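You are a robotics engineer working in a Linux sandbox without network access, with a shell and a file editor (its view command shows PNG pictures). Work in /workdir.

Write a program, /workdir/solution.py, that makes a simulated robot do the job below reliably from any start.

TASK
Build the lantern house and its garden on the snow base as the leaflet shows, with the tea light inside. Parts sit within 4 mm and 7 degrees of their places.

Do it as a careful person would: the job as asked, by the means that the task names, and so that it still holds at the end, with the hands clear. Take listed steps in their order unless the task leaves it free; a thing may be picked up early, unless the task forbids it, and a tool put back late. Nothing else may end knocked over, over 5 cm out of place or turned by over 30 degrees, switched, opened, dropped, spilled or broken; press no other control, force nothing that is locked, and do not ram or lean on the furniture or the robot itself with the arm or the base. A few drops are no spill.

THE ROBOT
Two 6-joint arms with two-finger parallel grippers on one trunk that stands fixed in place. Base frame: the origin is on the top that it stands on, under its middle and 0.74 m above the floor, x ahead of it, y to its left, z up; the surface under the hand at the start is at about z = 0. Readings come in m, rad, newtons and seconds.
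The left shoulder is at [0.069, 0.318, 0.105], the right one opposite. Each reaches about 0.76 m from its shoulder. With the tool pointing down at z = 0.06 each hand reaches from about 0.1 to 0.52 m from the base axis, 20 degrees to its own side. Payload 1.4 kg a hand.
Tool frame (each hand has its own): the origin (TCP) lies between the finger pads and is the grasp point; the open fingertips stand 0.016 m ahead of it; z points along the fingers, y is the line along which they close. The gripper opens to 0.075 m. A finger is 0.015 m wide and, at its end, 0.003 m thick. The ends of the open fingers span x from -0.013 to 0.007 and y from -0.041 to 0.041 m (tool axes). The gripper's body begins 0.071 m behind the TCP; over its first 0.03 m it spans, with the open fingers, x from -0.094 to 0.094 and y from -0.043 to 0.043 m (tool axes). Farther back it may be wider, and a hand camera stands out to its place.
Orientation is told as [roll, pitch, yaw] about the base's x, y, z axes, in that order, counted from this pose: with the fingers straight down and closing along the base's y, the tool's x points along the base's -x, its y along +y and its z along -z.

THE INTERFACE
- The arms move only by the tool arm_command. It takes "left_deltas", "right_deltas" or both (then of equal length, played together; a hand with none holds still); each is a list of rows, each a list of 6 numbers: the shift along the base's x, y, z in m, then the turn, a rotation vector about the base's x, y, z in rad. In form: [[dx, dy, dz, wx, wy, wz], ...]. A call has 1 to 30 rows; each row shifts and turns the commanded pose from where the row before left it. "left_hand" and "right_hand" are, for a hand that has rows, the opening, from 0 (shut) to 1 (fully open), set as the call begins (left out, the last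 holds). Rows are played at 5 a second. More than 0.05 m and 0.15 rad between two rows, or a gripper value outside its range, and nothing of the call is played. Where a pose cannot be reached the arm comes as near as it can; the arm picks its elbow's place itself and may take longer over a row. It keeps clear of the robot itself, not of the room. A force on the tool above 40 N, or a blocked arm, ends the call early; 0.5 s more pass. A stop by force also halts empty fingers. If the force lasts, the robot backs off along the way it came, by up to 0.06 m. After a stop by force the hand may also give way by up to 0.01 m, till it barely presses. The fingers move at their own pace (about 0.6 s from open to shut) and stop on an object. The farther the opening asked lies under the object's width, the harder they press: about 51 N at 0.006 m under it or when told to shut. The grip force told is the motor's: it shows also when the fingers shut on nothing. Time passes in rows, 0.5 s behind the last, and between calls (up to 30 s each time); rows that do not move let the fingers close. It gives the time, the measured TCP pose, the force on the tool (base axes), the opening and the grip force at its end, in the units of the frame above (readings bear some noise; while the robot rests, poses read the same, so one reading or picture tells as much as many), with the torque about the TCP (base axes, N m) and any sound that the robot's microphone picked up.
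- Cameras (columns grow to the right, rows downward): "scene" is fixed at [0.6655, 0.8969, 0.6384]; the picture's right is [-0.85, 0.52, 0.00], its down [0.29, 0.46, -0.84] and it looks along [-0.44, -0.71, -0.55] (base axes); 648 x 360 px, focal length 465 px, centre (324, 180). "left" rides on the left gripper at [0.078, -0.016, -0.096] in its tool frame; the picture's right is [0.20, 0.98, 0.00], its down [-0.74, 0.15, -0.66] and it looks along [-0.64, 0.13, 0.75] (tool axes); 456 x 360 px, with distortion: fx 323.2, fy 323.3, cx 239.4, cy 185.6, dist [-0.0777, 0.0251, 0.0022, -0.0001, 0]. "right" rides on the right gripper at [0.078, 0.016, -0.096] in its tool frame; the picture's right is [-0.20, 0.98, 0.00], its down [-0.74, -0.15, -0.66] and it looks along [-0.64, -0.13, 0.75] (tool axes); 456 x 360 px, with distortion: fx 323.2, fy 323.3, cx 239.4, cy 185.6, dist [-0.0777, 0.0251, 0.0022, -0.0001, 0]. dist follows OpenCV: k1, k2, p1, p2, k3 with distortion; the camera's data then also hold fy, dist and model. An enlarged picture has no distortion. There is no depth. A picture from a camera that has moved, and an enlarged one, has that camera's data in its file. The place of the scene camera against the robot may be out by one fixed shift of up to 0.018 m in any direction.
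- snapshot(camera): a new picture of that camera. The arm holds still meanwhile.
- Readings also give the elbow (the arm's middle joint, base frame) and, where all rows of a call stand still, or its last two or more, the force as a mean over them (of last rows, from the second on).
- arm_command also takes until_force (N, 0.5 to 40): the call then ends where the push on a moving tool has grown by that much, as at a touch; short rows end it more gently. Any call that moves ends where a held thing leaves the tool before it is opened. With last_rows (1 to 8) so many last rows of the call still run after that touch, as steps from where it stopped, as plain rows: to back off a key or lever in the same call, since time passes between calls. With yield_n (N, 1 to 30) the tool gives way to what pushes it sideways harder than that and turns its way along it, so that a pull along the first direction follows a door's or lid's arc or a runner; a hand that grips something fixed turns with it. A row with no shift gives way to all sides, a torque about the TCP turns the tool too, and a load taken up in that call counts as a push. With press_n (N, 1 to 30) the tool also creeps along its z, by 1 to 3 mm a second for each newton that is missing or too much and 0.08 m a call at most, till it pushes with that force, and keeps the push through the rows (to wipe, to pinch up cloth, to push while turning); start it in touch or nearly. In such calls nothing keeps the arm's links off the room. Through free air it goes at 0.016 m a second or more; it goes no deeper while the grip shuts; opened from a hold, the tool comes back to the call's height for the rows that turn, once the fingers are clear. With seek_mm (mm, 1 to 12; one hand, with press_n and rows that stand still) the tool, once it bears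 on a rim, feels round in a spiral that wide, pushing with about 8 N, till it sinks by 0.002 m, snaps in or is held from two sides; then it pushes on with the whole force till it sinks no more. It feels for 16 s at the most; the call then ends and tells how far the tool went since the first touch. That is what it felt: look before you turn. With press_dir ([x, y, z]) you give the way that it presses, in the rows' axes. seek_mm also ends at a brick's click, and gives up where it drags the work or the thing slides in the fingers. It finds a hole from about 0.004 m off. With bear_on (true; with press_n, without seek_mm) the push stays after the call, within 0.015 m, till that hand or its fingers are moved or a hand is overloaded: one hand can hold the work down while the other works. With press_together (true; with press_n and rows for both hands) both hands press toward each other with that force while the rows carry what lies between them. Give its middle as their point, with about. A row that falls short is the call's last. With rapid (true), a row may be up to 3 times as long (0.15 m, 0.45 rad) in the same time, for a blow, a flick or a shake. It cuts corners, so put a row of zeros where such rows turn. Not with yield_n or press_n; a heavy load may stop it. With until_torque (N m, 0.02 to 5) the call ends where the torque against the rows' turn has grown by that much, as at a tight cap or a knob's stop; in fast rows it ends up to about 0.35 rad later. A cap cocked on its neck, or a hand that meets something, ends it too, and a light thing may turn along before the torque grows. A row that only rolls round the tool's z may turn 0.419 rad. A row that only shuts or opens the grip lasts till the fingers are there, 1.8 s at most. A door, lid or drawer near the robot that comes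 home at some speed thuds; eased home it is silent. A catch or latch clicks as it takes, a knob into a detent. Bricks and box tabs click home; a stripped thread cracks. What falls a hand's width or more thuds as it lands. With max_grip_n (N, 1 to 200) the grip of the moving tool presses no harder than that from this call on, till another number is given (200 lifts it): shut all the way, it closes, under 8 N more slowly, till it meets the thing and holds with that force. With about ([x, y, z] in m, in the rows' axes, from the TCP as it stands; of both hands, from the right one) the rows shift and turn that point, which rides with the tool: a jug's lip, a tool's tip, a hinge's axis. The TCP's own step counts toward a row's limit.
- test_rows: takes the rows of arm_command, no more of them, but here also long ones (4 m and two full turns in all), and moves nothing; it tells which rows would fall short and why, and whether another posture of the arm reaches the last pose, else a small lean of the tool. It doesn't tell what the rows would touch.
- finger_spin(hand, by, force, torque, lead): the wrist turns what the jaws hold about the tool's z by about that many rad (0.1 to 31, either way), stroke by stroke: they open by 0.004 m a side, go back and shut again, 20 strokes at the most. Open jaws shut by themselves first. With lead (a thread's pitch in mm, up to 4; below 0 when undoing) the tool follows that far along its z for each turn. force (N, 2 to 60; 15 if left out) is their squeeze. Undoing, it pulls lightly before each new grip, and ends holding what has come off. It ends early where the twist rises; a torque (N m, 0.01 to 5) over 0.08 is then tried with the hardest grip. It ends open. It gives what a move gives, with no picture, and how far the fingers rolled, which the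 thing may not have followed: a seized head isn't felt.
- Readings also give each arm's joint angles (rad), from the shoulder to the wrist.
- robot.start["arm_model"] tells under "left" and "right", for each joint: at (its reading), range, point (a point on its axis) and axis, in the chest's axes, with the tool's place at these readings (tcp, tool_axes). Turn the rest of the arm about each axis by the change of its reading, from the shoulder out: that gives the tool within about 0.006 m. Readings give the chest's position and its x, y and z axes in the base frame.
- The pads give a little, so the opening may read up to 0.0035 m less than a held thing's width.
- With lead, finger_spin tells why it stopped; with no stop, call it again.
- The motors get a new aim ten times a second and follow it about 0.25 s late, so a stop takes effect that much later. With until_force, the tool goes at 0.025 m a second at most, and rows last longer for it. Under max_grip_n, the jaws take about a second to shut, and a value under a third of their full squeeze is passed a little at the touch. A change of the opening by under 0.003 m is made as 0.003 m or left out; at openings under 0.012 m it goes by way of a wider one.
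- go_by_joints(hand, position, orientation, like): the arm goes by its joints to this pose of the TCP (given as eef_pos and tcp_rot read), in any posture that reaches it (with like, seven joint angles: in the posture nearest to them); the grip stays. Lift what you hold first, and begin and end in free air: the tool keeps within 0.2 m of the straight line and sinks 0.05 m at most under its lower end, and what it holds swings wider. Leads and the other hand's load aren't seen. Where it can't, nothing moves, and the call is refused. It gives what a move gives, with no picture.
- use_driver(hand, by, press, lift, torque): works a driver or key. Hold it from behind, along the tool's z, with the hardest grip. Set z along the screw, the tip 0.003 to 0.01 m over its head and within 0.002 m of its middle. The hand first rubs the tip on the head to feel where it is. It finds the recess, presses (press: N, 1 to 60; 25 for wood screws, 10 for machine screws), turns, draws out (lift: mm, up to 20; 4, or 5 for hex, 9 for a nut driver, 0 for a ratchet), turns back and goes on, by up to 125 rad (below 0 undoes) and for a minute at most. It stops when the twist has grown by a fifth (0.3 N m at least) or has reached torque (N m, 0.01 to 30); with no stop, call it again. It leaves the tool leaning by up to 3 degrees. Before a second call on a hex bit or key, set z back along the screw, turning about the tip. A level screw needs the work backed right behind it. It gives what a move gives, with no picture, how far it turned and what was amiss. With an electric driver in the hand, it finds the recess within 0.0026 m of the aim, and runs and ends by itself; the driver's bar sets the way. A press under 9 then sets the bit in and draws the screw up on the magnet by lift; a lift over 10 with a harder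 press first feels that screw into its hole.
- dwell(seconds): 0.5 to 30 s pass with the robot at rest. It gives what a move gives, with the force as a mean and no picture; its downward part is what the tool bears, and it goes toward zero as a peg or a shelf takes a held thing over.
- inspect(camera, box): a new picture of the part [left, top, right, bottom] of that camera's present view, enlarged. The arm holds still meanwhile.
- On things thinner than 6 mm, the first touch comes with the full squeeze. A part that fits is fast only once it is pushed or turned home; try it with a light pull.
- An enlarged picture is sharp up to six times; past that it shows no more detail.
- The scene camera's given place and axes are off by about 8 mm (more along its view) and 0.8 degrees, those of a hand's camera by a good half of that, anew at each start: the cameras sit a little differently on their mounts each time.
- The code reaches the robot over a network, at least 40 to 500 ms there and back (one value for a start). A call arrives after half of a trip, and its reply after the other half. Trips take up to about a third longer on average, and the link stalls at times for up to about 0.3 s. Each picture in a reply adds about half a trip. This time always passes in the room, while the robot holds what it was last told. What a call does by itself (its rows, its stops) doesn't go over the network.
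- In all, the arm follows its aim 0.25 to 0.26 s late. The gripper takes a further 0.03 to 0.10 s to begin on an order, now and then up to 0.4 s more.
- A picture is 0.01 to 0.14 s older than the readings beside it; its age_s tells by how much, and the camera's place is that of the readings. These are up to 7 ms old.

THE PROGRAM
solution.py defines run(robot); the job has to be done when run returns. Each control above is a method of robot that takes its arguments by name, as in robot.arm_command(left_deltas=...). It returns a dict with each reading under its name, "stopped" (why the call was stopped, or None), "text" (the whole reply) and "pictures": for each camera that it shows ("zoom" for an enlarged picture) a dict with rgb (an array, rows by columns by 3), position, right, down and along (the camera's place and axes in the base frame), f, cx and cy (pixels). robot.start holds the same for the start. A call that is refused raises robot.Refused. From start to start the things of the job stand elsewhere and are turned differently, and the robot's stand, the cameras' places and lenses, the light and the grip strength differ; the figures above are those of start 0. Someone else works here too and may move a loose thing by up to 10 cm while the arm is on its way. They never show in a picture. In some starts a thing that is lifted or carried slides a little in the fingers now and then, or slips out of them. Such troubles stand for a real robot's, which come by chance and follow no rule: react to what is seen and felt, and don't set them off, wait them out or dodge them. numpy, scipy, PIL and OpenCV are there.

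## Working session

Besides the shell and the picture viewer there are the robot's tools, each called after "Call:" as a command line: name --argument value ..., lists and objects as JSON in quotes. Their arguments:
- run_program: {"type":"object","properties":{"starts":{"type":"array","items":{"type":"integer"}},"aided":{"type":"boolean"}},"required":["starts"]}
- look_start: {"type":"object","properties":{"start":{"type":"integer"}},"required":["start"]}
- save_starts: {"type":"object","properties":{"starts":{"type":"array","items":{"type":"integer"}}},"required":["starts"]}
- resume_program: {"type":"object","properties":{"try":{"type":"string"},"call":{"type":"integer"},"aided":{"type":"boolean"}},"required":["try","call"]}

Start 0 reads:
time: 0.0
left_eef_pos: [0.1881, 0.6296, 0.1204]
left_tcp_rot: [0.017, 0.0, 0.005]
left_wrist_force: [-1.2, -0.4, 0.8]
left_moment: [-0.02, 0.0, -0.01]
left_finger_gap: 0.0749
left_finger_force: 0.0
left_joint angles: [-1.086, 0.372, 0.0, 1.401, 1.353, 1.58, -1.082]
left_elbow: [0.1142, 0.403, 0.351]
right_eef_pos: [0.2978, -0.2434, 0.1274]
right_tcp_rot: [0.0, 0.019, -0.002]
right_wrist_force: [-0.1, 0.4, 0.2]
right_moment: [0.0, -0.01, -0.02]
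right_finger_gap: 0.0749
right_finger_force: 0.1
right_joint angles: [0.195, 0.075, 0.0, 1.742, 1.344, 1.567, 0.197]
right_elbow: [0.099, -0.292, 0.3681]
chest position: [-0.0, -0.0001, 0.105]
chest axes: [[1.0, 0.0, 0.0], [0.0, 1.0, 0.0], [0.0, 0.0, 1.0]]
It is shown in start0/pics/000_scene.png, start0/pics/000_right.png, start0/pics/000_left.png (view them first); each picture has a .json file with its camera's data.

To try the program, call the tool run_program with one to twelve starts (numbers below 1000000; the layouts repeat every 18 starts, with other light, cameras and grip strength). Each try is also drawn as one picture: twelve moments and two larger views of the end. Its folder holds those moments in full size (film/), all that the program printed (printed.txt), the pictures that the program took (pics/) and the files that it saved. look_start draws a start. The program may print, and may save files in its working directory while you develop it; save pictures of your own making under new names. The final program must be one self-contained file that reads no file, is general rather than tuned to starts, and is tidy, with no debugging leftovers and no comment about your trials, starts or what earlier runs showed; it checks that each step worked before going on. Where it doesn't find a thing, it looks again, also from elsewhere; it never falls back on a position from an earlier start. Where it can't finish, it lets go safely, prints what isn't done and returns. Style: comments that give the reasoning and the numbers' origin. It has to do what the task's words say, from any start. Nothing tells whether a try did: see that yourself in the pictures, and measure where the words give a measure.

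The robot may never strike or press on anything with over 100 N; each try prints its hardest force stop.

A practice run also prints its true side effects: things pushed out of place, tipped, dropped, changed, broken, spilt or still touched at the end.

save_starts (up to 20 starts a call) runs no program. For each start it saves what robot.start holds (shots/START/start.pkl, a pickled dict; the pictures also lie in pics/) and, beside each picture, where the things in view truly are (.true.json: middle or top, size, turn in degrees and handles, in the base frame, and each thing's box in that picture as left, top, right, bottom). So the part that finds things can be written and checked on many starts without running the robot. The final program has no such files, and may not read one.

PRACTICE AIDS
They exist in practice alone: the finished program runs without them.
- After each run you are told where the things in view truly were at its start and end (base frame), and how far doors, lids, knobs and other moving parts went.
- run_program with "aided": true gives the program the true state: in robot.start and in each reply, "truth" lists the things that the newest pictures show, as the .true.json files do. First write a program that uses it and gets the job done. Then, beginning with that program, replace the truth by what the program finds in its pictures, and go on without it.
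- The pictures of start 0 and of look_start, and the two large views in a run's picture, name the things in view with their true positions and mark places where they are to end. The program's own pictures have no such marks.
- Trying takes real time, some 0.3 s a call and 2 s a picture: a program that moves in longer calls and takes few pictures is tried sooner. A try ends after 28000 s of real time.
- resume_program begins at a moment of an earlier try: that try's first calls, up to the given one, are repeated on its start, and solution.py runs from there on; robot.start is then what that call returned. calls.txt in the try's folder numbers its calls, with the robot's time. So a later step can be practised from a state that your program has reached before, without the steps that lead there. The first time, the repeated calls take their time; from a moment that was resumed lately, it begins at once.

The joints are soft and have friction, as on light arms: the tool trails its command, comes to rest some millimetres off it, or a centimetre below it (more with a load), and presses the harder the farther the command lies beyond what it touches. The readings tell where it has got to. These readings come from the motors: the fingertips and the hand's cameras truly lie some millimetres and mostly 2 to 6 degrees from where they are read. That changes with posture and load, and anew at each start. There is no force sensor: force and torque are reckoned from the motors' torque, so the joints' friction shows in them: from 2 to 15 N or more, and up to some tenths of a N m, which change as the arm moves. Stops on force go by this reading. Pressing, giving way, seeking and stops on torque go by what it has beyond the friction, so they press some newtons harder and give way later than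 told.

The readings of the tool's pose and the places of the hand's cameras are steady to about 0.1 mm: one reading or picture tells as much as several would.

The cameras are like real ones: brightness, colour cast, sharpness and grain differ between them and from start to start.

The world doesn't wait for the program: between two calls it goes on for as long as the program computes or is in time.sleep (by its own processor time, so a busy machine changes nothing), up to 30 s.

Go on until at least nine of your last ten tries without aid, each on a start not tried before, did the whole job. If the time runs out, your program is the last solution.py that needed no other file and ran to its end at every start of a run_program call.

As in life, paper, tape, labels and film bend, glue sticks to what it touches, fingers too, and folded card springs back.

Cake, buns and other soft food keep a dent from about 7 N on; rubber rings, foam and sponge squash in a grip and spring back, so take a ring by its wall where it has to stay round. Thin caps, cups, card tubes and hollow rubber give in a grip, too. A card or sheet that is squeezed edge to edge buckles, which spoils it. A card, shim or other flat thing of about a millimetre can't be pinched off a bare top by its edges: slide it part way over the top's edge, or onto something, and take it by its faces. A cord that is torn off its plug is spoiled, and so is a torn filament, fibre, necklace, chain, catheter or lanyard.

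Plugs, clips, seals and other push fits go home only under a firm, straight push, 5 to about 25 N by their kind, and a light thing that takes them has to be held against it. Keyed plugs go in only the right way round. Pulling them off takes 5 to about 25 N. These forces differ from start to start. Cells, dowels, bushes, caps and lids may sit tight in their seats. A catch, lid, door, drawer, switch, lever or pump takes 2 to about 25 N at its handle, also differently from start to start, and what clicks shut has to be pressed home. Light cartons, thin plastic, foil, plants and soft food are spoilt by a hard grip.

```bash
cd /workdir; ls -laR . | head -50; cat start0/pics/*.json; nproc; free -g; python3 -c "import cv2, numpy, scipy; print(cv2.__version__, numpy.__version__, scipy.__version__)"; pip list 2>/dev/null
```

```text
.:
total 16
drwxr-xr-x  4 agent agent 4096 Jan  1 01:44 .
drwxr-xr-x 22 root  root  4096 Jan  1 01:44 ..
drwxr-xr-x  2 agent agent 4096 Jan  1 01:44 pics
drwxr-xr-x  3 agent agent 4096 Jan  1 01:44 start0

./pics:
total 8
drwxr-xr-x 2 agent agent 4096 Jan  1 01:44 .
drwxr-xr-x 4 agent agent 4096 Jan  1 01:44 ..

./start0:
total 12
drwxr-xr-x 3 agent agent 4096 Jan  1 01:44 .
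drwxr-xr-x 4 agent agent 4096 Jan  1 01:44 ..
drwxr-xr-x 2 agent agent 4096 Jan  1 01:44 pics

./start0/pics:
total 844
drwxr-xr-x 2 agent agent   4096 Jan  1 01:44 .
drwxr-xr-x 3 agent agent   4096 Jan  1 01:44 ..
-rw-r--r-- 1 agent agent    277 Jan  1  1970 000_left.json
-rw-r--r-- 1 agent agent 212841 Jan  1  1970 000_left.png
-rw-r--r-- 1 agent agent    278 Jan  1  1970 000_right.json
-rw-r--r-- 1 agent agent 220896 Jan  1  1970 000_right.png
-rw-r--r-- 1 agent agent    196 Jan  1  1970 000_scene.json
-rw-r--r-- 1 agent agent 405943 Jan  1  1970 000_scene.png
{"position": [0.1107, 0.6109, 0.2163], "right": [-0.2085, 0.9779, 0.0183], "down": [0.7371, 0.1448, 0.6601], "along": [0.6428, 0.1511, -0.7509], "f": 323.2, "cx": 239.4, "cy": 185.6, "fy": 323.3, "dist": [-0.0777, 0.0251, 0.0022, -0.0001, 0], "model": "radial", "age_s": 0.053}{"position": [0.2214, -0.2267, 0.2254], "right": [0.2028, 0.9793, -0.003], "down": [0.751, -0.1536, 0.6421], "along": [0.6284, -0.1324, -0.7665], "f": 323.2, "cx": 239.4, "cy": 185.6, "fy": 323.3, "dist": [-0.0777, 0.0251, 0.0022, -0.0001, 0], "model": "radial", "age_s": 0.039}{"position": [0.6655, 0.8969, 0.6384], "right": [-0.8516, 0.5242, 0.0], "down": [0.286, 0.4647, -0.838], "along": [-0.4393, -0.7136, -0.5457], "f": 464.6, "cx": 324.0, "cy": 180.0, "age_s": 0.048}2
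               total        used        free      shared  buff/cache   available
Mem:               3           0           3           0           0           3
Swap:              0           0           0
4.12.0 2.3.5 1.16.1
```

View /workdir/start0/pics/000_scene.png

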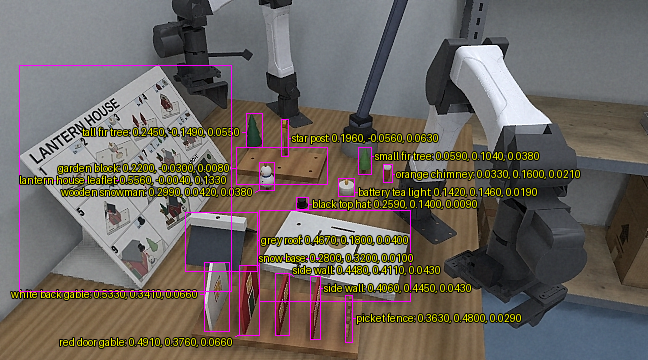

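View /workdir/start0/pics/000_right.png

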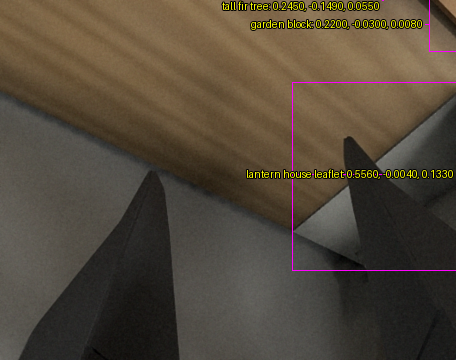

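View /workdir/start0/pics/000_left.png

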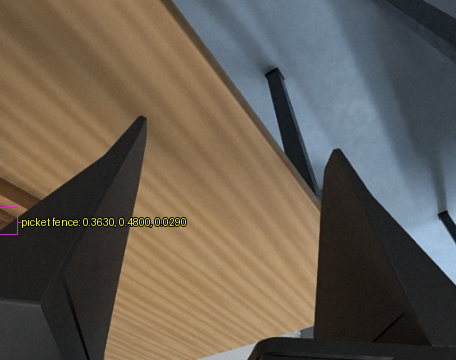

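Call:
save_starts --starts '[0,1,2,3,4,5,6,7,8,9,10,11,12,13,14,15,16,17]'

```text
shots/0: start.pkl, pics/000_scene.true.json, pics/000_right.true.json, pics/000_left.true.json
shots/1: start.pkl, pics/000_scene.true.json, pics/000_right.true.json, pics/000_left.true.json
shots/2: start.pkl, pics/000_scene.true.json, pics/000_right.true.json, pics/000_left.true.json
shots/3: start.pkl, pics/000_scene.true.json, pics/000_right.true.json, pics/000_left.true.json
shots/4: start.pkl, pics/000_scene.true.json, pics/000_right.true.json, pics/000_left.true.json
shots/5: start.pkl, pics/000_scene.true.json, pics/000_right.true.json, pics/000_left.true.json
shots/6: start.pkl, pics/000_scene.true.json, pics/000_right.true.json, pics/000_left.true.json
shots/7: start.pkl, pics/000_scene.true.json, pics/000_right.true.json, pics/000_left.true.json
shots/8: start.pkl, pics/000_scene.true.json, pics/000_right.true.json, pics/000_left.true.json
shots/9: start.pkl, pics/000_scene.true.json, pics/000_right.true.json, pics/000_left.true.json
shots/10: start.pkl, pics/000_scene.true.json, pics/000_right.true.json, pics/000_left.true.json
shots/11: start.pkl, pics/000_scene.true.json, pics/000_right.true.json, pics/000_left.true.json
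shots/12: start.pkl, pics/000_scene.true.json, pics/000_right.true.json, pics/000_left.true.json
shots/13: start.pkl, pics/000_scene.true.json, pics/000_right.true.json, pics/000_left.true.json
shots/14: start.pkl, pics/000_scene.true.json, pics/000_right.true.json, pics/000_left.true.json
shots/15: start.pkl, pics/000_scene.true.json, pics/000_right.true.json, pics/000_left.true.json
shots/16: start.pkl, pics/000_scene.true.json, pics/000_right.true.json, pics/000_left.true.json
shots/17: start.pkl, pics/000_scene.true.json, pics/000_right.true.json, pics/000_left.true.json
```

```bash
cd /workdir; ls -R shots/0; cat shots/0/pics/000_scene.true.json; echo; python3 -c "
import pickle
s=pickle.load(open('shots/0/start.pkl','rb'))
for k,v in s.items():
    if k=='pictures':
        for c,p in v.items(): print(c,{kk:(vv if kk!='rgb' else vv.shape) for kk,vv in p.items()})
    else: print(k,v)
"
```

```text
shots/0:
pics
start.pkl

shots/0/pics:
000_left.json
000_left.png
000_left.true.json
000_right.json
000_right.png
000_right.true.json
000_scene.json
000_scene.png
000_scene.true.json
{"time_s": 0.0, "things": [{"name": "snow base", "centre": [0.28, 0.32, 0.01], "size": [0.26, 0.17, 0.02], "yaw": 131.0, "tilt": 0, "foot_top_z": [0.0, 0.02], "box": [259, 210, 410, 301]}, {"name": "battery tea light", "centre": [0.142, 0.146, 0.019], "size": [0.038, 0.038, 0.038], "yaw": 175.0, "tilt": 0, "foot_top_z": [0.0, 0.038], "box": [338, 178, 354, 196]}, {"name": "red door gable", "centre": [0.491, 0.376, 0.066], "size": [0.09, 0.005, 0.12], "yaw": -129.0, "tilt": 0, "foot_top_z": [0.007, 0.126], "box": [239, 265, 259, 335]}, {"name": "white back gable", "centre": [0.533, 0.341, 0.066], "size": [0.09, 0.005, 0.12], "yaw": -129.0, "tilt": 0, "foot_top_z": [0.007, 0.126], "box": [204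, 262, 229, 331]}, {"name": "side wall", "centre": [0.406, 0.445, 0.043], "size": [0.078, 0.005, 0.072], "yaw": -129.0, "tilt": 0, "foot_top_z": [0.007, 0.079], "box": [310, 276, 320, 339]}, {"name": "side wall", "centre": [0.448, 0.411, 0.043], "size": [0.078, 0.005, 0.072], "yaw": -129.0, "tilt": 0, "foot_top_z": [0.007, 0.079], "box": [275, 273, 289, 335]}, {"name": "picket fence", "centre": [0.363, 0.48, 0.029], "size": [0.072, 0.005, 0.045], "yaw": -129.0, "tilt": 0, "foot_top_z": [0.007, 0.051], "box": [345, 295, 352, 342]}, {"name": "grey roof", "centre": [0.467, 0.18, 0.04], "size": [0.12, 0.11, 0.079], "yaw": -132.0, "tilt": 0, "foot_top_z": [0.0, 0.079], "box": [185, 212, 257, 271]}, {"name": "orange chimney", "centre": [0.033, 0.16, 0.021], "size": [0.021, 0.021, 0.042], "yaw": -120.0, "tilt": 0, "foot_top_z": [0.0, 0.043], "box": [383, 164, 392, 182]}, {"name": "tall fir tree", "centre": [0.245, -0.149, 0.055], "size": [0.044, 0.044, 0.11], "yaw": 54.0, "tilt": 0, "foot_top_z": [0.0, 0.11], "box": [246, 113, 262, 147]}, {"name": "small fir tree", "centre": [0.059, 0.104, 0.038], "size": [0.033, 0.033, 0.075], "yaw": 54.0, "tilt": 0, "foot_top_z": [0.0, 0.075], "box": [358, 147, 371, 174]}, {"name": "wooden snowman", "centre": [0.299, 0.042, 0.038], "size": [0.036, 0.036, 0.076], "yaw": 123.0, "tilt": 0, "foot_top_z": [0.0, 0.076], "box": [259, 162, 274, 190]}, {"name": "star post", "centre": [0.196, -0.056, 0.063], "size": [0.034, 0.009, 0.113], "yaw": -133.0, "tilt": 0, "foot_top_z": [0.006, 0.119], "box": [281, 119, 288, 156]}, {"name": "black top hat", "centre": [0.259, 0.14, 0.009], "size": [0.027, 0.027, 0.018], "yaw": -68.0, "tilt": 0, "foot_top_z": [0.0, 0.018], "box": [296, 197, 308, 209]}, {"name": "garden block", "centre": [0.22, -0.03, 0.008], "size":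 [0.115, 0.21, 0.016], "yaw": -133.0, "tilt": 0, "foot_top_z": [0.0, 0.016], "box": [236, 147, 327, 184]}, {"name": "lantern house leaflet", "centre": [0.556, -0.004, 0.133], "size": [0.42, 0.193, 0.265], "yaw": -135.0, "tilt": 0, "foot_top_z": [0.0, 0.265], "box": [19, 65, 231, 291]}]}
stopped None
text time: 0.0
left_eef_pos: [0.1881, 0.6296, 0.1204]
left_tcp_rot: [0.017, 0.0, 0.005]
left_wrist_force: [-1.2, -0.4, 0.8]
left_moment: [-0.02, 0.0, -0.01]
left_finger_gap: 0.0749
left_finger_force: 0.0
left_joint angles: [-1.086, 0.372, 0.0, 1.401, 1.353, 1.58, -1.082]
left_elbow: [0.1142, 0.403, 0.351]
right_eef_pos: [0.2978, -0.2434, 0.1274]
right_tcp_rot: [0.0, 0.019, -0.002]
right_wrist_force: [-0.1, 0.4, 0.2]
right_moment: [0.0, -0.01, -0.02]
right_finger_gap: 0.0749
right_finger_force: 0.1
right_joint angles: [0.195, 0.075, 0.0, 1.742, 1.344, 1.567, 0.197]
right_elbow: [0.099, -0.292, 0.3681]
chest position: [-0.0, -0.0001, 0.105]
chest axes: [[1.0, 0.0, 0.0], [0.0, 1.0, 0.0], [0.0, 0.0, 1.0]]
time 0.0
left_eef_pos [0.1881, 0.6296, 0.1204]
left_tcp_rot [0.017, 0.0, 0.005]
left_wrist_force [-1.2, -0.4, 0.8]
left_moment [-0.02, 0.0, -0.01]
left_finger_gap 0.0749
left_finger_force 0.0
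left_joint angles [-1.086, 0.372, 0.0, 1.401, 1.353, 1.58, -1.082]
left_elbow [0.1142, 0.403, 0.351]
right_eef_pos [0.2978, -0.2434, 0.1274]
right_tcp_rot [0.0, 0.019, -0.002]
right_wrist_force [-0.1, 0.4, 0.2]
right_moment [0.0, -0.01, -0.02]
right_finger_gap 0.0749
right_finger_force 0.1
right_joint angles [0.195, 0.075, 0.0, 1.742, 1.344, 1.567, 0.197]
right_elbow [0.099, -0.292, 0.3681]
chest position [-0.0, -0.0001, 0.105]
chest axes [[1.0, 0.0, 0.0], [0.0, 1.0, 0.0], [0.0, 0.0, 1.0]]
scene {'position': array([0.6655, 0.8969, 0.6384]), 'right': array([-0.8516,  0.5242,  0.    ]), 'down': array([ 0.286 ,  0.4647, -0.838 ]), 'along': array([-0.4393, -0.7136, -0.5457]), 'f': 464.6, 'cx': 324.0, 'cy': 180.0, 'age_s': 0.048, 'rgb': (360, 648, 3)}
right {'position': array([ 0.2214, -0.2267,  0.2254]), 'right': array([ 0.2028,  0.9793, -0.003 ]), 'down': array([ 0.751 , -0.1536,  0.6421]), 'along': array([ 0.6284, -0.1324, -0.7665]), 'f': 323.2, 'cx': 239.4, 'cy': 185.6, 'fy': 323.3, 'dist': array([-0.0777,  0.0251,  0.0022, -0.0001,  0.    ]), 'model': 'radial', 'age_s': 0.039, 'rgb': (360, 456, 3)}
left {'position': array([0.1107, 0.6109, 0.2163]), 'right': array([-0.2085,  0.9779,  0.0183]), 'down': array([0.7371, 0.1448, 0.6601]), 'along': array([ 0.6428,  0.1511, -0.7509]), 'f': 323.2, 'cx': 239.4, 'cy': 185.6, 'fy': 323.3, 'dist': array([-0.0777,  0.0251,  0.0022, -0.0001,  0.    ]), 'model': 'radial', 'age_s': 0.053, 'rgb': (360, 456, 3)}
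arm_model {'left': {'at': [-1.08594, 0.3721, 0.0, 1.4008, 1.35246, 1.57882, -1.08141], 'range': [[-2.58309, 3.01942], [-1.53589, 2.05949], [0.0, 0.0], [0.03491, 3.05433], [-1.53589, 1.53589], [0.03491, 3.10669], [-2.05949, 2.05949]], 'point': [[0.06, 0.3, -0.0409], [0.0693, 0.3177, 0.0], [0.0693, 0.3177, 0.0], [0.1141, 0.4026, 0.246], [0.2316, 0.6256, 0.2556], [0.2505, 0.6616, 0.1822], [0.2321, 0.6273, 0.1463]], 'axis': [[0.0, 0.0, -1.0], [-0.8847, 0.4661, 0.0], [0.0, 0.0, 0.0], [-0.8847, 0.4661, 0.0], [-0.8847, 0.4661, 0.0], [0.466, 0.8846, 0.0162], [-0.0004, -0.0181, 0.9998]], 'slides': [False, False, False, False, False, False, False], 'tcp': [0.1882, 0.6295, 0.0153], 'tool_axes': [[-1.0, -0.0046, -0.0005], [-0.0046, 0.9998, 0.0181], [0.0004, 0.0181, -0.9998]]}, 'right': {'at': [0.19618, 0.07487, 0.0, 1.74166, 1.34425, 1.56661, 0.19722], 'range': [[-2.58309, 3.01942], [-1.53589, 2.05949], [0.0, 0.0], [0.03491, 3.05433], [-1.53589, 1.53589], [0.03491, 3.10669], [-2.05949, 2.05949]], 'point': [[0.06, -0.3, -0.0409], [0.0796, -0.2961, 0.0], [0.0796, -0.2961, 0.0], [0.099, -0.2922, 0.2633], [0.3464, -0.2431, 0.2619], [0.3837, -0.2357, 0.1871], [0.3443, -0.2434, 0.1526]], 'axis': [[0.0, 0.0, 1.0], [-0.1949, 0.9808, 0.0], [0.0, 0.0, 0.0], [-0.1949, 0.9808, 0.0], [-0.1949, 0.9808, 0.0], [-0.9806, -0.1948, 0.0192], [-0.0196, 0.0004, -0.9998]], 'slides': [False, False, False, False, False, False, False], 'tcp': [0.2977, -0.2433, 0.0225], 'tool_axes': [[-0.9998, 0.0011, 0.0196], [0.0011, 1.0, 0.0003], [-0.0196, 0.0004, -0.9998]]}}
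```

```bash
cd /workdir; python3 -c "
from PIL import Image
for k in range(3):
    W=Image.new('RGB',(648*2,360*3))
    for i in range(6):
        im=Image.open(f'shots/{k*6+i}/pics/000_scene.png')
        W.paste(im.resize((648,360)),((i%2)*648,(i//2)*360))
    W.save(f'/tmp/m{k}.png')
"
python3 - <<'E'
import json,pickle
for s in range(18):
    t=json.load(open(f'/workdir/shots/{s}/pics/000_scene.true.json'))['things']
    st=pickle.load(open(f'/workdir/shots/{s}/start.pkl','rb'))
    print('---',s, st['pictures']['scene']['position'],st['pictures']['scene']['along'],st['pictures']['scene']['f'],st['pictures']['scene']['rgb'].shape,st['left_eef_pos'],st['right_eef_pos'],st['chest position'])
    for x in t: print('  ',x['name'].ljust(22),x['centre'],x['size'],x['yaw'],x['tilt'])
E
```

```text
--- 0 [0.6655 0.8969 0.6384] [-0.4393 -0.7136 -0.5457] 464.6 (360, 648, 3) [0.1881, 0.6296, 0.1204] [0.2978, -0.2434, 0.1274] [-0.0, -0.0001, 0.105]
   snow base              [0.28, 0.32, 0.01] [0.26, 0.17, 0.02] 131.0 0
   battery tea light      [0.142, 0.146, 0.019] [0.038, 0.038, 0.038] 175.0 0
   red door gable         [0.491, 0.376, 0.066] [0.09, 0.005, 0.12] -129.0 0
   white back gable       [0.533, 0.341, 0.066] [0.09, 0.005, 0.12] -129.0 0
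   side wall              [0.406, 0.445, 0.043] [0.078, 0.005, 0.072] -129.0 0
   side wall              [0.448, 0.411, 0.043] [0.078, 0.005, 0.072] -129.0 0
   picket fence           [0.363, 0.48, 0.029] [0.072, 0.005, 0.045] -129.0 0
   grey roof              [0.467, 0.18, 0.04] [0.12, 0.11, 0.079] -132.0 0
   orange chimney         [0.033, 0.16, 0.021] [0.021, 0.021, 0.042] -120.0 0
   tall fir tree          [0.245, -0.149, 0.055] [0.044, 0.044, 0.11] 54.0 0
   small fir tree         [0.059, 0.104, 0.038] [0.033, 0.033, 0.075] 54.0 0
   wooden snowman         [0.299, 0.042, 0.038] [0.036, 0.036, 0.076] 123.0 0
   star post              [0.196, -0.056, 0.063] [0.034, 0.009, 0.113] -133.0 0
   black top hat          [0.259, 0.14, 0.009] [0.027, 0.027, 0.018] -68.0 0
   garden block           [0.22, -0.03, 0.008] [0.115, 0.21, 0.016] -133.0 0
   lantern house leaflet  [0.556, -0.004, 0.133] [0.42, 0.193, 0.265] -135.0 0
--- 1 [-0.1257  0.324   0.8674] [ 0.4409 -0.4743 -0.762 ] 371.3 (360, 648, 3) [0.3932, 0.2965, 0.1129] [0.2021, -0.6246, 0.1175] [-0.0002, -0.0002, 0.1049]
   snow base              [0.281, -0.147, 0.01] [0.26, 0.17, 0.02] -85.0 0
   battery tea light      [0.246, -0.409, 0.019] [0.038, 0.038, 0.038] 32.0 0
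   red door gable         [0.338, 0.096, 0.066] [0.09, 0.005, 0.12] -90.0 0
   white back gable       [0.393, 0.097, 0.066] [0.09, 0.005, 0.12] -90.0 0
   side wall              [0.228, 0.096, 0.043] [0.078, 0.005, 0.072] -90.0 0
   side wall              [0.283, 0.096, 0.043] [0.078, 0.005, 0.072] -90.0 0
   picket fence           [0.173, 0.095, 0.029] [0.072, 0.005, 0.045] -90.0 0
   grey roof              [0.455, -0.2, 0.04] [0.12, 0.11, 0.079] 87.0 0
   orange chimney         [0.102, -0.104, 0.021] [0.021, 0.021, 0.042] -180.0 0
   tall fir tree          [0.471, -0.489, 0.055] [0.044, 0.044, 0.11] -111.0 0
   small fir tree         [0.2, -0.343, 0.038] [0.033, 0.033, 0.075] 96.0 0
   wooden snowman         [0.292, -0.555, 0.038] [0.036, 0.036, 0.076] -66.0 0
   star post              [0.422, -0.41, 0.063] [0.034, 0.009, 0.113] -84.0 0
   black top hat          [0.188, -0.495, 0.009] [0.027, 0.027, 0.018] 141.0 0
   wall block             [0.288, 0.096, 0.008] [0.11, 0.27, 0.016] -90.0 0
   garden block           [0.419, -0.376, 0.008] [0.115, 0.21, 0.016] -84.0 0
--- 2 [0.6415 0.7999 0.7831] [-0.3576 -0.5874 -0.726 ] 481.2 (360, 648, 3) [0.1879, 0.6298, 0.1199] [0.2999, -0.2429, 0.1268] [0.0001, -0.0001, 0.1048]
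   snow base              [0.316, 0.303, 0.01] [0.26, 0.17, 0.02] -41.0 0
   battery tea light      [0.136, 0.25, 0.019] [0.038, 0.038, 0.038] 159.0 0
   red door gable         [0.508, 0.407, 0.066] [0.09, 0.005, 0.12] -124.0 0
   white back gable       [0.553, 0.377, 0.066] [0.09, 0.005, 0.12] -124.0 0
   side wall              [0.416, 0.469, 0.043] [0.078, 0.005, 0.072] -124.0 0
   side wall              [0.462, 0.438, 0.043] [0.078, 0.005, 0.072] -124.0 0
   picket fence           [0.371, 0.499, 0.029] [0.072, 0.005, 0.045] -124.0 0
   grey roof              [0.431, 0.12, 0.04] [0.12, 0.11, 0.079] -135.0 0
   orange chimney         [0.174, 0.202, 0.021] [0.021, 0.021, 0.042] 3.0 0
   tall fir tree          [0.287, 0.078, 0.055] [0.044, 0.044, 0.11] -62.0 0
   small fir tree         [-0.039, 0.102, 0.038] [0.033, 0.033, 0.075] -55.0 0
   wooden snowman         [0.22, 0.16, 0.038] [0.036, 0.036, 0.076] 156.0 0
   star post              [0.198, -0.031, 0.063] [0.034, 0.009, 0.113] -134.0 0
   black top hat          [0.083, -0.051, 0.009] [0.027, 0.027, 0.018] -85.0 0
   garden block           [0.223, -0.006, 0.008] [0.115, 0.21, 0.016] -134.0 0
   lantern house leaflet  [0.55, -0.005, 0.133] [0.42, 0.193, 0.265] -136.0 0
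--- 3 [-0.2255 -0.5203  1.1193] [ 0.4196  0.4439 -0.7918] 494.5 (360, 648, 3) [0.3986, 0.2964, 0.1239] [0.3993, -0.2963, 0.1218] [0.0, -0.0001, 0.1051]
   snow base              [0.3, 0.04, 0.01] [0.26, 0.17, 0.02] -90.0 0
   battery tea light      [0.181, -0.19, 0.019] [0.038, 0.038, 0.038] -163.0 0
   red door gable         [0.403, 0.297, 0.066] [0.09, 0.005, 0.12] -74.0 0
   white back gable       [0.456, 0.312, 0.066] [0.09, 0.005, 0.12] -74.0 0
   side wall              [0.297, 0.267, 0.043] [0.078, 0.005, 0.072] -74.0 0
   side wall              [0.35, 0.282, 0.043] [0.078, 0.005, 0.072] -74.0 0
   picket fence           [0.244, 0.252, 0.029] [0.072, 0.005, 0.045] -74.0 0
   grey roof              [0.46, 0.059, 0.04] [0.12, 0.11, 0.079] -95.0 0
   orange chimney         [0.156, -0.06, 0.021] [0.021, 0.021, 0.042] -12.0 0
   tall fir tree          [0.387, -0.341, 0.055] [0.044, 0.044, 0.11] 118.0 0
   small fir tree         [0.126, -0.01, 0.038] [0.033, 0.033, 0.075] 64.0 0
   wooden snowman         [0.621, -0.156, 0.038] [0.036, 0.036, 0.076] 52.0 0
   star post              [0.4, -0.201, 0.063] [0.034, 0.009, 0.113] -89.0 0
   black top hat          [0.419, -0.278, 0.009] [0.027, 0.027, 0.018] 1.0 0
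   wall block             [0.355, 0.284, 0.008] [0.11, 0.27, 0.016] -74.0 0
   garden block           [0.399, -0.166, 0.008] [0.115, 0.21, 0.016] -89.0 0
--- 4 [-0.082   0.3338  0.831 ] [ 0.4522 -0.4191 -0.7873] 336.6 (360, 648, 3) [0.3975, 0.2977, 0.1128] [0.2181, -0.5097, 0.1191] [0.0, 0.0001, 0.1049]
   snow base              [0.305, -0.064, 0.01] [0.26, 0.17, 0.02] -88.0 0
   battery tea light      [0.478, 0.017, 0.019] [0.038, 0.038, 0.038] -135.0 0
   red door gable         [0.335, 0.221, 0.066] [0.09, 0.005, 0.12] -64.0 0
   white back gable       [0.384, 0.245, 0.066] [0.09, 0.005, 0.12] -64.0 0
   side wall              [0.237, 0.172, 0.043] [0.078, 0.005, 0.072] -64.0 0
   side wall              [0.286, 0.196, 0.043] [0.078, 0.005, 0.072] -64.0 0
   picket fence           [0.187, 0.147, 0.029] [0.072, 0.005, 0.045] -64.0 0
   grey roof              [0.475, -0.115, 0.04] [0.12, 0.11, 0.079] 95.0 0
   orange chimney         [0.371, -0.433, 0.021] [0.021, 0.021, 0.042] 167.0 0
   tall fir tree          [0.443, -0.446, 0.055] [0.044, 0.044, 0.11] -104.0 0
   small fir tree         [0.157, -0.072, 0.038] [0.033, 0.033, 0.075] -39.0 0
   wooden snowman         [0.563, -0.322, 0.038] [0.036, 0.036, 0.076] 106.0 0
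   star post              [0.39, -0.31, 0.063] [0.034, 0.009, 0.113] -90.0 0
   black top hat          [0.154, -0.4, 0.009] [0.027, 0.027, 0.018] 152.0 0
   wall block             [0.29, 0.198, 0.008] [0.11, 0.27, 0.016] -64.0 0
   garden block           [0.39, -0.275, 0.008] [0.115, 0.21, 0.016] -90.0 0
--- 5 [0.4533 0.8762 0.7641] [-0.1201 -0.6898 -0.714 ] 410.3 (360, 648, 3) [0.1961, 0.6261, 0.1012] [0.3, -0.2423, 0.1253] [0.0001, 0.0, 0.105]
   snow base              [0.332, 0.175, 0.01] [0.26, 0.17, 0.02] -136.0 0
   battery tea light      [0.284, 0.317, 0.019] [0.038, 0.038, 0.038] -143.0 0
   red door gable         [0.489, 0.354, 0.066] [0.09, 0.005, 0.12] -155.0 0
   white back gable       [0.512, 0.304, 0.066] [0.09, 0.005, 0.12] -155.0 0
   side wall              [0.442, 0.454, 0.043] [0.078, 0.005, 0.072] -155.0 0
   side wall              [0.465, 0.404, 0.043] [0.078, 0.005, 0.072] -155.0 0
   picket fence           [0.419, 0.504, 0.029] [0.072, 0.005, 0.045] -155.0 0
   grey roof              [0.408, 0.014, 0.04] [0.12, 0.11, 0.079] -135.0 0
   orange chimney         [0.217, 0.054, 0.021] [0.021, 0.021, 0.042] 119.0 0
   tall fir tree          [0.26, -0.003, 0.055] [0.044, 0.044, 0.11] 46.0 0
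   small fir tree         [0.035, 0.127, 0.013] [0.033, 0.033, 0.075] 173.0 102
   wooden snowman         [0.338, -0.199, 0.038] [0.036, 0.036, 0.076] 34.0 0
   star post              [0.173, -0.108, 0.063] [0.034, 0.009, 0.113] -127.0 0
   black top hat          [0.195, 0.222, 0.009] [0.027, 0.027, 0.018] -151.0 0
   garden block           [0.194, -0.08, 0.008] [0.115, 0.21, 0.016] -127.0 0
   lantern house leaflet  [0.58, -0.053, 0.133] [0.42, 0.193, 0.265] -135.0 0
--- 6 [-0.0236 -0.198   1.3489] [ 0.223   0.2841 -0.9325] 494.5 (360, 648, 3) [0.1955, 0.6243, 0.1106] [0.3986, -0.2962, 0.119] [-0.0, 0.0, 0.105]
   snow base              [0.279, 0.117, 0.01] [0.26, 0.17, 0.02] -91.0 0
   battery tea light      [0.138, 0.247, 0.019] [0.038, 0.038, 0.038] -178.0 0
   red door gable         [0.342, 0.396, 0.066] [0.09, 0.005, 0.12] -91.0 0
   white back gable       [0.397, 0.394, 0.066] [0.09, 0.005, 0.12] -91.0 0
   side wall              [0.233, 0.398, 0.043] [0.078, 0.005, 0.072] -91.0 0
   side wall              [0.288, 0.397, 0.043] [0.078, 0.005, 0.072] -91.0 0
   picket fence           [0.178, 0.399, 0.029] [0.072, 0.005, 0.045] -91.0 0
   grey roof              [0.451, 0.242, 0.04] [0.12, 0.11, 0.079] -81.0 0
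   orange chimney         [0.089, 0.026, 0.021] [0.021, 0.021, 0.042] 20.0 0
   tall fir tree          [0.42, 0.123, 0.055] [0.044, 0.044, 0.11] -143.0 0
   small fir tree         [0.52, -0.101, 0.038] [0.033, 0.033, 0.075] 85.0 0
   wooden snowman         [0.587, -0.114, 0.038] [0.036, 0.036, 0.076] -43.0 0
   star post              [0.405, -0.13, 0.063] [0.034, 0.009, 0.113] -90.0 0
   black top hat          [0.284, -0.221, 0.009] [0.027, 0.027, 0.018] -53.0 0
   garden block           [0.405, -0.095, 0.008] [0.115, 0.21, 0.016] -90.0 0
   wall block             [0.293, 0.397, 0.008] [0.11, 0.27, 0.016] -91.0 0
--- 7 [ 0.0088 -0.7451  0.7951] [ 0.2299  0.6468 -0.7272] 394.2 (360, 648, 3) [0.3966, 0.2961, 0.112] [0.3986, -0.2969, 0.1183] [-0.0001, -0.0, 0.1052]
   snow base              [0.299, -0.158, 0.01] [0.26, 0.17, 0.02] -92.0 0
   battery tea light      [0.159, -0.383, 0.019] [0.038, 0.038, 0.038] -102.0 0
   red door gable         [0.284, 0.118, 0.066] [0.09, 0.005, 0.12] -77.0 0
   white back gable       [0.338, 0.131, 0.066] [0.09, 0.005, 0.12] -77.0 0
   side wall              [0.177, 0.093, 0.043] [0.078, 0.005, 0.072] -77.0 0
   side wall              [0.23, 0.106, 0.043] [0.078, 0.005, 0.072] -77.0 0
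   picket fence           [0.123, 0.08, 0.029] [0.072, 0.005, 0.045] -77.0 0
   grey roof              [0.471, -0.179, 0.04] [0.12, 0.11, 0.079] -95.0 0
   orange chimney         [0.132, -0.134, 0.021] [0.021, 0.021, 0.042] -136.0 0
   tall fir tree          [0.34, -0.521, 0.055] [0.044, 0.044, 0.11] -43.0 0
   small fir tree         [0.46, -0.297, 0.038] [0.033, 0.033, 0.075] 120.0 0
   wooden snowman         [0.15, -0.275, 0.038] [0.036, 0.036, 0.076] -144.0 0
   star post              [0.405, -0.43, 0.063] [0.034, 0.009, 0.113] -90.0 0
   black top hat          [0.217, -0.343, 0.009] [0.027, 0.027, 0.018] 11.0 0
   garden block           [0.405, -0.395, 0.008] [0.115, 0.21, 0.016] -90.0 0
   lantern house leaflet  [0.645, -0.178, 0.133] [0.42, 0.193, 0.265] -90.0 0
--- 8 [-0.1106  0.3899  0.8299] [ 0.3544 -0.5699 -0.7414] 443.5 (360, 648, 3) [0.3976, 0.297, 0.1126] [0.1918, -0.6291, 0.1183] [-0.0, 0.0, 0.105]
   snow base              [0.306, -0.15, 0.01] [0.26, 0.17, 0.02] -92.0 0
   battery tea light      [0.359, -0.516, 0.019] [0.038, 0.038, 0.038] -133.0 0
   red door gable         [0.329, 0.096, 0.066] [0.09, 0.005, 0.12] -96.0 0
   white back gable       [0.384, 0.09, 0.066] [0.09, 0.005, 0.12] -96.0 0
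   side wall              [0.22, 0.109, 0.043] [0.078, 0.005, 0.072] -96.0 0
   side wall              [0.275, 0.102, 0.043] [0.078, 0.005, 0.072] -96.0 0
   picket fence           [0.165, 0.115, 0.029] [0.072, 0.005, 0.045] -96.0 0
   grey roof              [0.475, -0.15, 0.04] [0.12, 0.11, 0.079] -85.0 0
   orange chimney         [0.444, -0.278, 0.021] [0.021, 0.021, 0.042] -137.0 0
   tall fir tree          [0.246, -0.431, 0.055] [0.044, 0.044, 0.11] -83.0 0
   small fir tree         [0.156, -0.112, 0.038] [0.033, 0.033, 0.075] -89.0 0
   wooden snowman         [0.427, -0.556, 0.038] [0.036, 0.036, 0.076] -46.0 0
   star post              [0.418, -0.443, 0.063] [0.034, 0.009, 0.113] -94.0 0
   black top hat          [0.155, -0.222, 0.009] [0.027, 0.027, 0.018] -4.0 0
   wall block             [0.28, 0.102, 0.008] [0.11, 0.27, 0.016] -96.0 0
   garden block           [0.42, -0.408, 0.008] [0.115, 0.21, 0.016] -94.0 0
--- 9 [-0.3838  0.9947  1.2322] [ 0.4036 -0.6198 -0.673 ] 494.5 (360, 648, 3) [0.3974, 0.2969, 0.1184] [0.3937, -0.2966, 0.1259] [0.0, 0.0003, 0.1049]
   snow base              [0.29, -0.037, 0.01] [0.26, 0.17, 0.02] -86.0 0
   battery tea light      [0.284, -0.376, 0.019] [0.038, 0.038, 0.038] -140.0 0
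   red door gable         [0.376, 0.267, 0.066] [0.09, 0.005, 0.12] -68.0 8
   white back gable       [0.433, 0.29, 0.066] [0.09, 0.005, 0.12] -68.0 0
   side wall              [0.281, 0.228, 0.043] [0.078, 0.005, 0.072] -68.0 0
   side wall              [0.331, 0.249, 0.043] [0.078, 0.005, 0.072] -68.0 0
   picket fence           [0.23, 0.207, 0.029] [0.072, 0.005, 0.045] -68.0 0
   grey roof              [0.468, 0.036, 0.04] [0.12, 0.11, 0.079] -86.0 0
   orange chimney         [0.151, -0.056, 0.021] [0.021, 0.021, 0.042] 29.0 0
   tall fir tree          [0.367, -0.378, 0.055] [0.044, 0.044, 0.11] -175.0 0
   small fir tree         [0.442, -0.383, 0.038] [0.033, 0.033, 0.075] -50.0 0
   wooden snowman         [0.144, -0.18, 0.038] [0.036, 0.036, 0.076] 111.0 0
   star post              [0.408, -0.277, 0.063] [0.034, 0.009, 0.113] -93.0 5
   black top hat          [0.213, -0.345, 0.009] [0.027, 0.027, 0.018] -56.0 0
   garden block           [0.405, -0.245, 0.008] [0.115, 0.21, 0.016] -90.0 0
   wall block             [0.336, 0.251, 0.008] [0.11, 0.27, 0.016] -68.0 0
--- 10 [-0.3156  0.7071  0.9617] [ 0.4961 -0.5343 -0.6844] 494.5 (360, 648, 3) [0.394, 0.2966, 0.1169] [0.3981, -0.2958, 0.1207] [0.0001, -0.0001, 0.105]
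   snow base              [0.299, -0.018, 0.01] [0.26, 0.17, 0.02] -94.0 0
   battery tea light      [0.195, -0.236, 0.019] [0.038, 0.038, 0.038] 167.0 0
   red door gable         [0.382, 0.261, 0.066] [0.09, 0.005, 0.12] -104.0 0
   white back gable       [0.435, 0.248, 0.066] [0.09, 0.005, 0.12] -104.0 0
   side wall              [0.275, 0.287, 0.043] [0.078, 0.005, 0.072] -104.0 0
   side wall              [0.328, 0.274, 0.043] [0.078, 0.005, 0.072] -104.0 0
   picket fence           [0.222, 0.3, 0.029] [0.072, 0.005, 0.045] -104.0 0
   grey roof              [0.464, 0.029, 0.04] [0.12, 0.11, 0.079] -88.0 0
   orange chimney         [0.261, -0.362, 0.021] [0.021, 0.021, 0.042] -69.0 0
   tall fir tree          [0.466, -0.366, 0.055] [0.044, 0.044, 0.11] 138.0 0
   small fir tree         [0.264, -0.205, 0.038] [0.033, 0.033, 0.075] -158.0 0
   wooden snowman         [0.446, -0.104, 0.038] [0.036, 0.036, 0.076] -169.0 0
   star post              [0.405, -0.279, 0.063] [0.034, 0.009, 0.113] -90.0 1
   black top hat          [0.172, 0.076, 0.009] [0.027, 0.027, 0.018] 140.0 0
   garden block           [0.405, -0.245, 0.008] [0.115, 0.21, 0.016] -90.0 0
   wall block             [0.333, 0.273, 0.008] [0.11, 0.27, 0.016] -104.0 0
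--- 11 [-0.4168  0.1064  0.7424] [ 0.7533  0.0988 -0.6503] 419.3 (360, 648, 3) [0.1892, 0.6301, 0.1172] [0.299, -0.2426, 0.1262] [0.0, 0.0, 0.105]
   snow base              [0.3, 0.341, 0.01] [0.26, 0.17, 0.02] -38.0 0
   battery tea light      [0.093, 0.176, 0.019] [0.038, 0.038, 0.038] -163.0 0
   red door gable         [0.578, 0.353, 0.066] [0.09, 0.005, 0.12] -143.0 0
   white back gable       [0.611, 0.309, 0.066] [0.09, 0.005, 0.12] -143.0 0
   side wall              [0.512, 0.441, 0.043] [0.078, 0.005, 0.072] -143.0 0
   side wall              [0.545, 0.397, 0.043] [0.078, 0.005, 0.072] -143.0 0
   picket fence           [0.479, 0.485, 0.029] [0.072, 0.005, 0.045] -143.0 0
   grey roof              [0.362, 0.097, 0.04] [0.12, 0.11, 0.079] -48.0 0
   orange chimney         [0.0, 0.18, 0.021] [0.021, 0.021, 0.042] -46.0 0
   tall fir tree          [0.137, -0.114, 0.055] [0.044, 0.044, 0.11] -33.0 0
   small fir tree         [0.215, 0.206, 0.038] [0.033, 0.033, 0.075] -73.0 0
   wooden snowman         [0.183, -0.154, 0.016] [0.036, 0.036, 0.076] -168.0 102
   star post              [0.192, -0.013, 0.063] [0.034, 0.009, 0.113] -137.0 0
   black top hat          [0.095, -0.009, 0.009] [0.027, 0.027, 0.018] -9.0 0
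   garden block           [0.218, 0.011, 0.008] [0.115, 0.21, 0.016] -137.0 0
   lantern house leaflet  [0.556, -0.004, 0.133] [0.42, 0.193, 0.265] -135.0 0
--- 12 [ 0.1013 -0.0748  1.0269] [ 0.2144  0.2676 -0.9394] 410.0 (360, 648, 3) [0.3989, 0.2962, 0.114] [0.396, -0.2965, 0.1211] [0.0, -0.0001, 0.1051]
   snow base              [0.222, 0.124, 0.01] [0.26, 0.17, 0.02] -167.0 0
   battery tea light      [0.423, -0.234, 0.019] [0.038, 0.038, 0.038] 19.0 0
   red door gable         [0.38, 0.391, 0.066] [0.09, 0.005, 0.12] -82.0 0
   white back gable       [0.434, 0.399, 0.066] [0.09, 0.005, 0.12] -82.0 0
   side wall              [0.271, 0.376, 0.043] [0.078, 0.005, 0.072] -82.0 0
   side wall              [0.325, 0.384, 0.043] [0.078, 0.005, 0.072] -82.0 0
   picket fence           [0.216, 0.369, 0.029] [0.072, 0.005, 0.045] -82.0 0
   grey roof              [0.462, 0.191, 0.04] [0.12, 0.11, 0.079] -98.0 0
   orange chimney         [0.551, -0.214, 0.021] [0.021, 0.021, 0.042] 63.0 0
   tall fir tree          [0.436, 0.025, 0.055] [0.044, 0.044, 0.11] 55.0 0
   small fir tree         [0.317, -0.206, 0.038] [0.033, 0.033, 0.075] 157.0 0
   wooden snowman         [0.213, -0.136, 0.038] [0.036, 0.036, 0.076] -148.0 0
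   star post              [0.401, -0.144, 0.063] [0.034, 0.009, 0.113] -89.0 0
   black top hat          [0.197, -0.079, 0.009] [0.027, 0.027, 0.018] -77.0 0
   wall block             [0.33, 0.384, 0.008] [0.11, 0.27, 0.016] -82.0 0
   garden block           [0.401, -0.109, 0.008] [0.115, 0.21, 0.016] -89.0 0
--- 13 [0.4727 0.9182 1.1869] [-0.1414 -0.5553 -0.8195] 491.6 (360, 648, 3) [0.1875, 0.6311, 0.1172] [0.3028, -0.2409, 0.1253] [-0.0, 0.0, 0.1051]
   snow base              [0.298, 0.22, 0.01] [0.26, 0.17, 0.02] -131.0 0
   battery tea light      [0.347, 0.064, 0.019] [0.038, 0.038, 0.038] -99.0 0
   red door gable         [0.463, 0.387, 0.066] [0.09, 0.005, 0.12] -135.0 0
   white back gable       [0.502, 0.348, 0.066] [0.09, 0.005, 0.12] -135.0 0
   side wall              [0.385, 0.465, 0.043] [0.078, 0.005, 0.072] -135.0 0
   side wall              [0.424, 0.426, 0.043] [0.078, 0.005, 0.072] -135.0 0
   picket fence           [0.346, 0.504, 0.029] [0.072, 0.005, 0.045] -135.0 0
   grey roof              [0.444, 0.13, 0.04] [0.12, 0.11, 0.079] -133.0 0
   orange chimney         [0.146, 0.319, 0.021] [0.021, 0.021, 0.042] -29.0 0
   tall fir tree          [0.125, -0.107, 0.055] [0.044, 0.044, 0.11] -113.0 0
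   small fir tree         [-0.042, 0.08, 0.038] [0.033, 0.033, 0.075] -97.0 0
   wooden snowman         [0.231, -0.189, 0.038] [0.036, 0.036, 0.076] -172.0 0
   star post              [0.187, -0.021, 0.063] [0.034, 0.009, 0.113] -132.0 0
   black top hat          [0.324, -0.174, 0.009] [0.027, 0.027, 0.018] -30.0 0
   garden block           [0.21, 0.005, 0.008] [0.115, 0.21, 0.016] -132.0 0
   wall block             [0.428, 0.423, 0.008] [0.11, 0.27, 0.016] -135.0 0
--- 14 [-0.0382  0.3321  0.9269] [ 0.372  -0.5313 -0.7611] 422.8 (360, 648, 3) [0.3974, 0.2964, 0.1123] [0.3988, -0.2966, 0.1188] [-0.0001, 0.0001, 0.105]
   snow base              [0.296, -0.161, 0.01] [0.26, 0.17, 0.02] -88.0 0
   battery tea light      [0.227, -0.366, 0.019] [0.038, 0.038, 0.038] 156.0 0
   red door gable         [0.419, 0.076, 0.066] [0.09, 0.005, 0.12] -82.0 0
   white back gable       [0.473, 0.083, 0.066] [0.09, 0.005, 0.12] -82.0 0
   side wall              [0.31, 0.06, 0.043] [0.078, 0.005, 0.072] -82.0 0
   side wall              [0.365, 0.068, 0.043] [0.078, 0.005, 0.072] -82.0 0
   picket fence           [0.256, 0.052, 0.029] [0.072, 0.005, 0.045] -82.0 0
   grey roof              [0.467, -0.196, 0.04] [0.12, 0.11, 0.079] -83.0 0
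   orange chimney         [0.308, -0.326, 0.021] [0.021, 0.021, 0.042] 127.0 0
   tall fir tree          [0.547, -0.5, 0.055] [0.044, 0.044, 0.11] -92.0 0
   wooden snowman         [0.07, -0.483, 0.038] [0.036, 0.036, 0.076] 32.0 0
   star post              [0.396, -0.458, 0.063] [0.034, 0.009, 0.113] -77.0 0
   black top hat          [0.17, -0.161, 0.009] [0.027, 0.027, 0.018] 142.0 0
   garden block           [0.389, -0.424, 0.008] [0.115, 0.21, 0.016] -77.0 0
   wall block             [0.369, 0.068, 0.008] [0.11, 0.27, 0.016] -82.0 0
   lantern house leaflet  [0.645, -0.162, 0.133] [0.42, 0.193, 0.265] -90.0 0
--- 15 [-0.3361  0.6774  1.4631] [ 0.4238 -0.412  -0.8066] 494.5 (360, 648, 3) [0.399, 0.2963, 0.124] [0.3968, -0.2966, 0.1261] [-0.0, 0.0, 0.1049]
   snow base              [0.3, 0.04, 0.01] [0.26, 0.17, 0.02] -90.0 0
   battery tea light      [0.135, -0.024, 0.019] [0.038, 0.038, 0.038] 62.0 0
   red door gable         [0.405, 0.283, 0.066] [0.09, 0.005, 0.12] -81.0 0
   white back gable       [0.459, 0.292, 0.066] [0.09, 0.005, 0.12] -81.0 0
   side wall              [0.296, 0.265, 0.043] [0.078, 0.005, 0.072] -81.0 0
   side wall              [0.35, 0.274, 0.043] [0.078, 0.005, 0.072] -81.0 0
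   picket fence           [0.242, 0.256, 0.029] [0.072, 0.005, 0.045] -81.0 0
   grey roof              [0.471, 0.107, 0.04] [0.12, 0.11, 0.079] -78.0 0
   orange chimney         [0.368, -0.279, 0.021] [0.021, 0.021, 0.042] -77.0 0
   tall fir tree          [0.56, -0.249, 0.055] [0.044, 0.044, 0.11] -25.0 0
   small fir tree         [0.164, -0.185, 0.038] [0.033, 0.033, 0.075] 107.0 0
   wooden snowman         [0.361, -0.358, 0.038] [0.036, 0.036, 0.076] -139.0 0
   star post              [0.4, -0.209, 0.063] [0.034, 0.009, 0.113] -86.0 0
   black top hat          [0.245, -0.131, 0.009] [0.027, 0.027, 0.018] 153.0 0
   wall block             [0.355, 0.274, 0.008] [0.11, 0.27, 0.016] -81.0 0
   garden block           [0.398, -0.174, 0.008] [0.115, 0.21, 0.016] -86.0 0
--- 16 [-0.8426  2.0565  1.5702] [ 0.4333 -0.7289 -0.5301] 494.5 (360, 648, 3) [0.3882, 0.2205, 0.1243] [0.3987, -0.2962, 0.1194] [-0.0, 0.0, 0.1051]
   snow base              [0.3, 0.04, 0.01] [0.26, 0.17, 0.02] -90.0 0
   battery tea light      [0.114, -0.012, 0.019] [0.038, 0.038, 0.038] -19.0 0
   red door gable         [0.416, 0.335, 0.066] [0.09, 0.005, 0.12] -68.0 0
   white back gable       [0.467, 0.356, 0.066] [0.09, 0.005, 0.12] -68.0 0
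   side wall              [0.314, 0.295, 0.043] [0.078, 0.005, 0.072] -68.0 0
   side wall              [0.365, 0.315, 0.043] [0.078, 0.005, 0.072] -68.0 0
   grey roof              [0.467, 0.016, 0.04] [0.12, 0.11, 0.079] -86.0 0
   tall fir tree          [0.47, -0.311, 0.055] [0.044, 0.044, 0.11] -45.0 0
   small fir tree         [0.215, -0.17, 0.038] [0.033, 0.033, 0.075] -49.0 0
   star post              [0.405, -0.23, 0.063] [0.034, 0.009, 0.113] -90.0 0
   black top hat          [0.384, -0.336, 0.009] [0.027, 0.027, 0.018] -19.0 0
   garden block           [0.405, -0.195, 0.008] [0.115, 0.21, 0.016] -90.0 0
   wall block             [0.37, 0.317, 0.008] [0.11, 0.27, 0.016] -68.0 0
   lantern house leaflet  [0.645, 0.046, 0.133] [0.42, 0.193, 0.265] -90.0 0
--- 17 [-0.2947  0.5842  1.0908] [ 0.4251 -0.4552 -0.7824] 494.5 (360, 648, 3) [0.3991, 0.2959, 0.1237] [0.3981, -0.2965, 0.1215] [-0.0001, 0.0001, 0.1051]
   snow base              [0.267, 0.064, 0.01] [0.26, 0.17, 0.02] -83.0 0
   battery tea light      [0.097, -0.179, 0.019] [0.038, 0.038, 0.038] 75.0 0
   red door gable         [0.424, 0.308, 0.066] [0.09, 0.005, 0.12] -95.0 0
   white back gable       [0.479, 0.303, 0.066] [0.09, 0.005, 0.12] -95.0 0
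   side wall              [0.315, 0.317, 0.043] [0.078, 0.005, 0.072] -95.0 0
   side wall              [0.37, 0.312, 0.043] [0.078, 0.005, 0.072] -95.0 0
   picket fence           [0.26, 0.321, 0.029] [0.072, 0.005, 0.045] -95.0 0
   grey roof              [0.448, 0.054, 0.04] [0.12, 0.11, 0.079] -80.0 0
   orange chimney         [0.08, -0.112, 0.021] [0.021, 0.021, 0.042] -98.0 0
   tall fir tree          [0.262, -0.325, 0.055] [0.044, 0.044, 0.11] -40.0 0
   small fir tree         [0.43, -0.129, 0.038] [0.033, 0.033, 0.075] -154.0 0
   wooden snowman         [0.541, -0.319, 0.038] [0.036, 0.036, 0.076] -167.0 0
   star post              [0.355, -0.234, 0.063] [0.034, 0.009, 0.113] -90.0 0
   black top hat          [0.41, -0.324, 0.009] [0.027, 0.027, 0.018] 158.0 0
   wall block             [0.374, 0.312, 0.008] [0.11, 0.27, 0.016] -95.0 0
   garden block           [0.355, -0.199, 0.008] [0.115, 0.21, 0.016] -90.0 0
```

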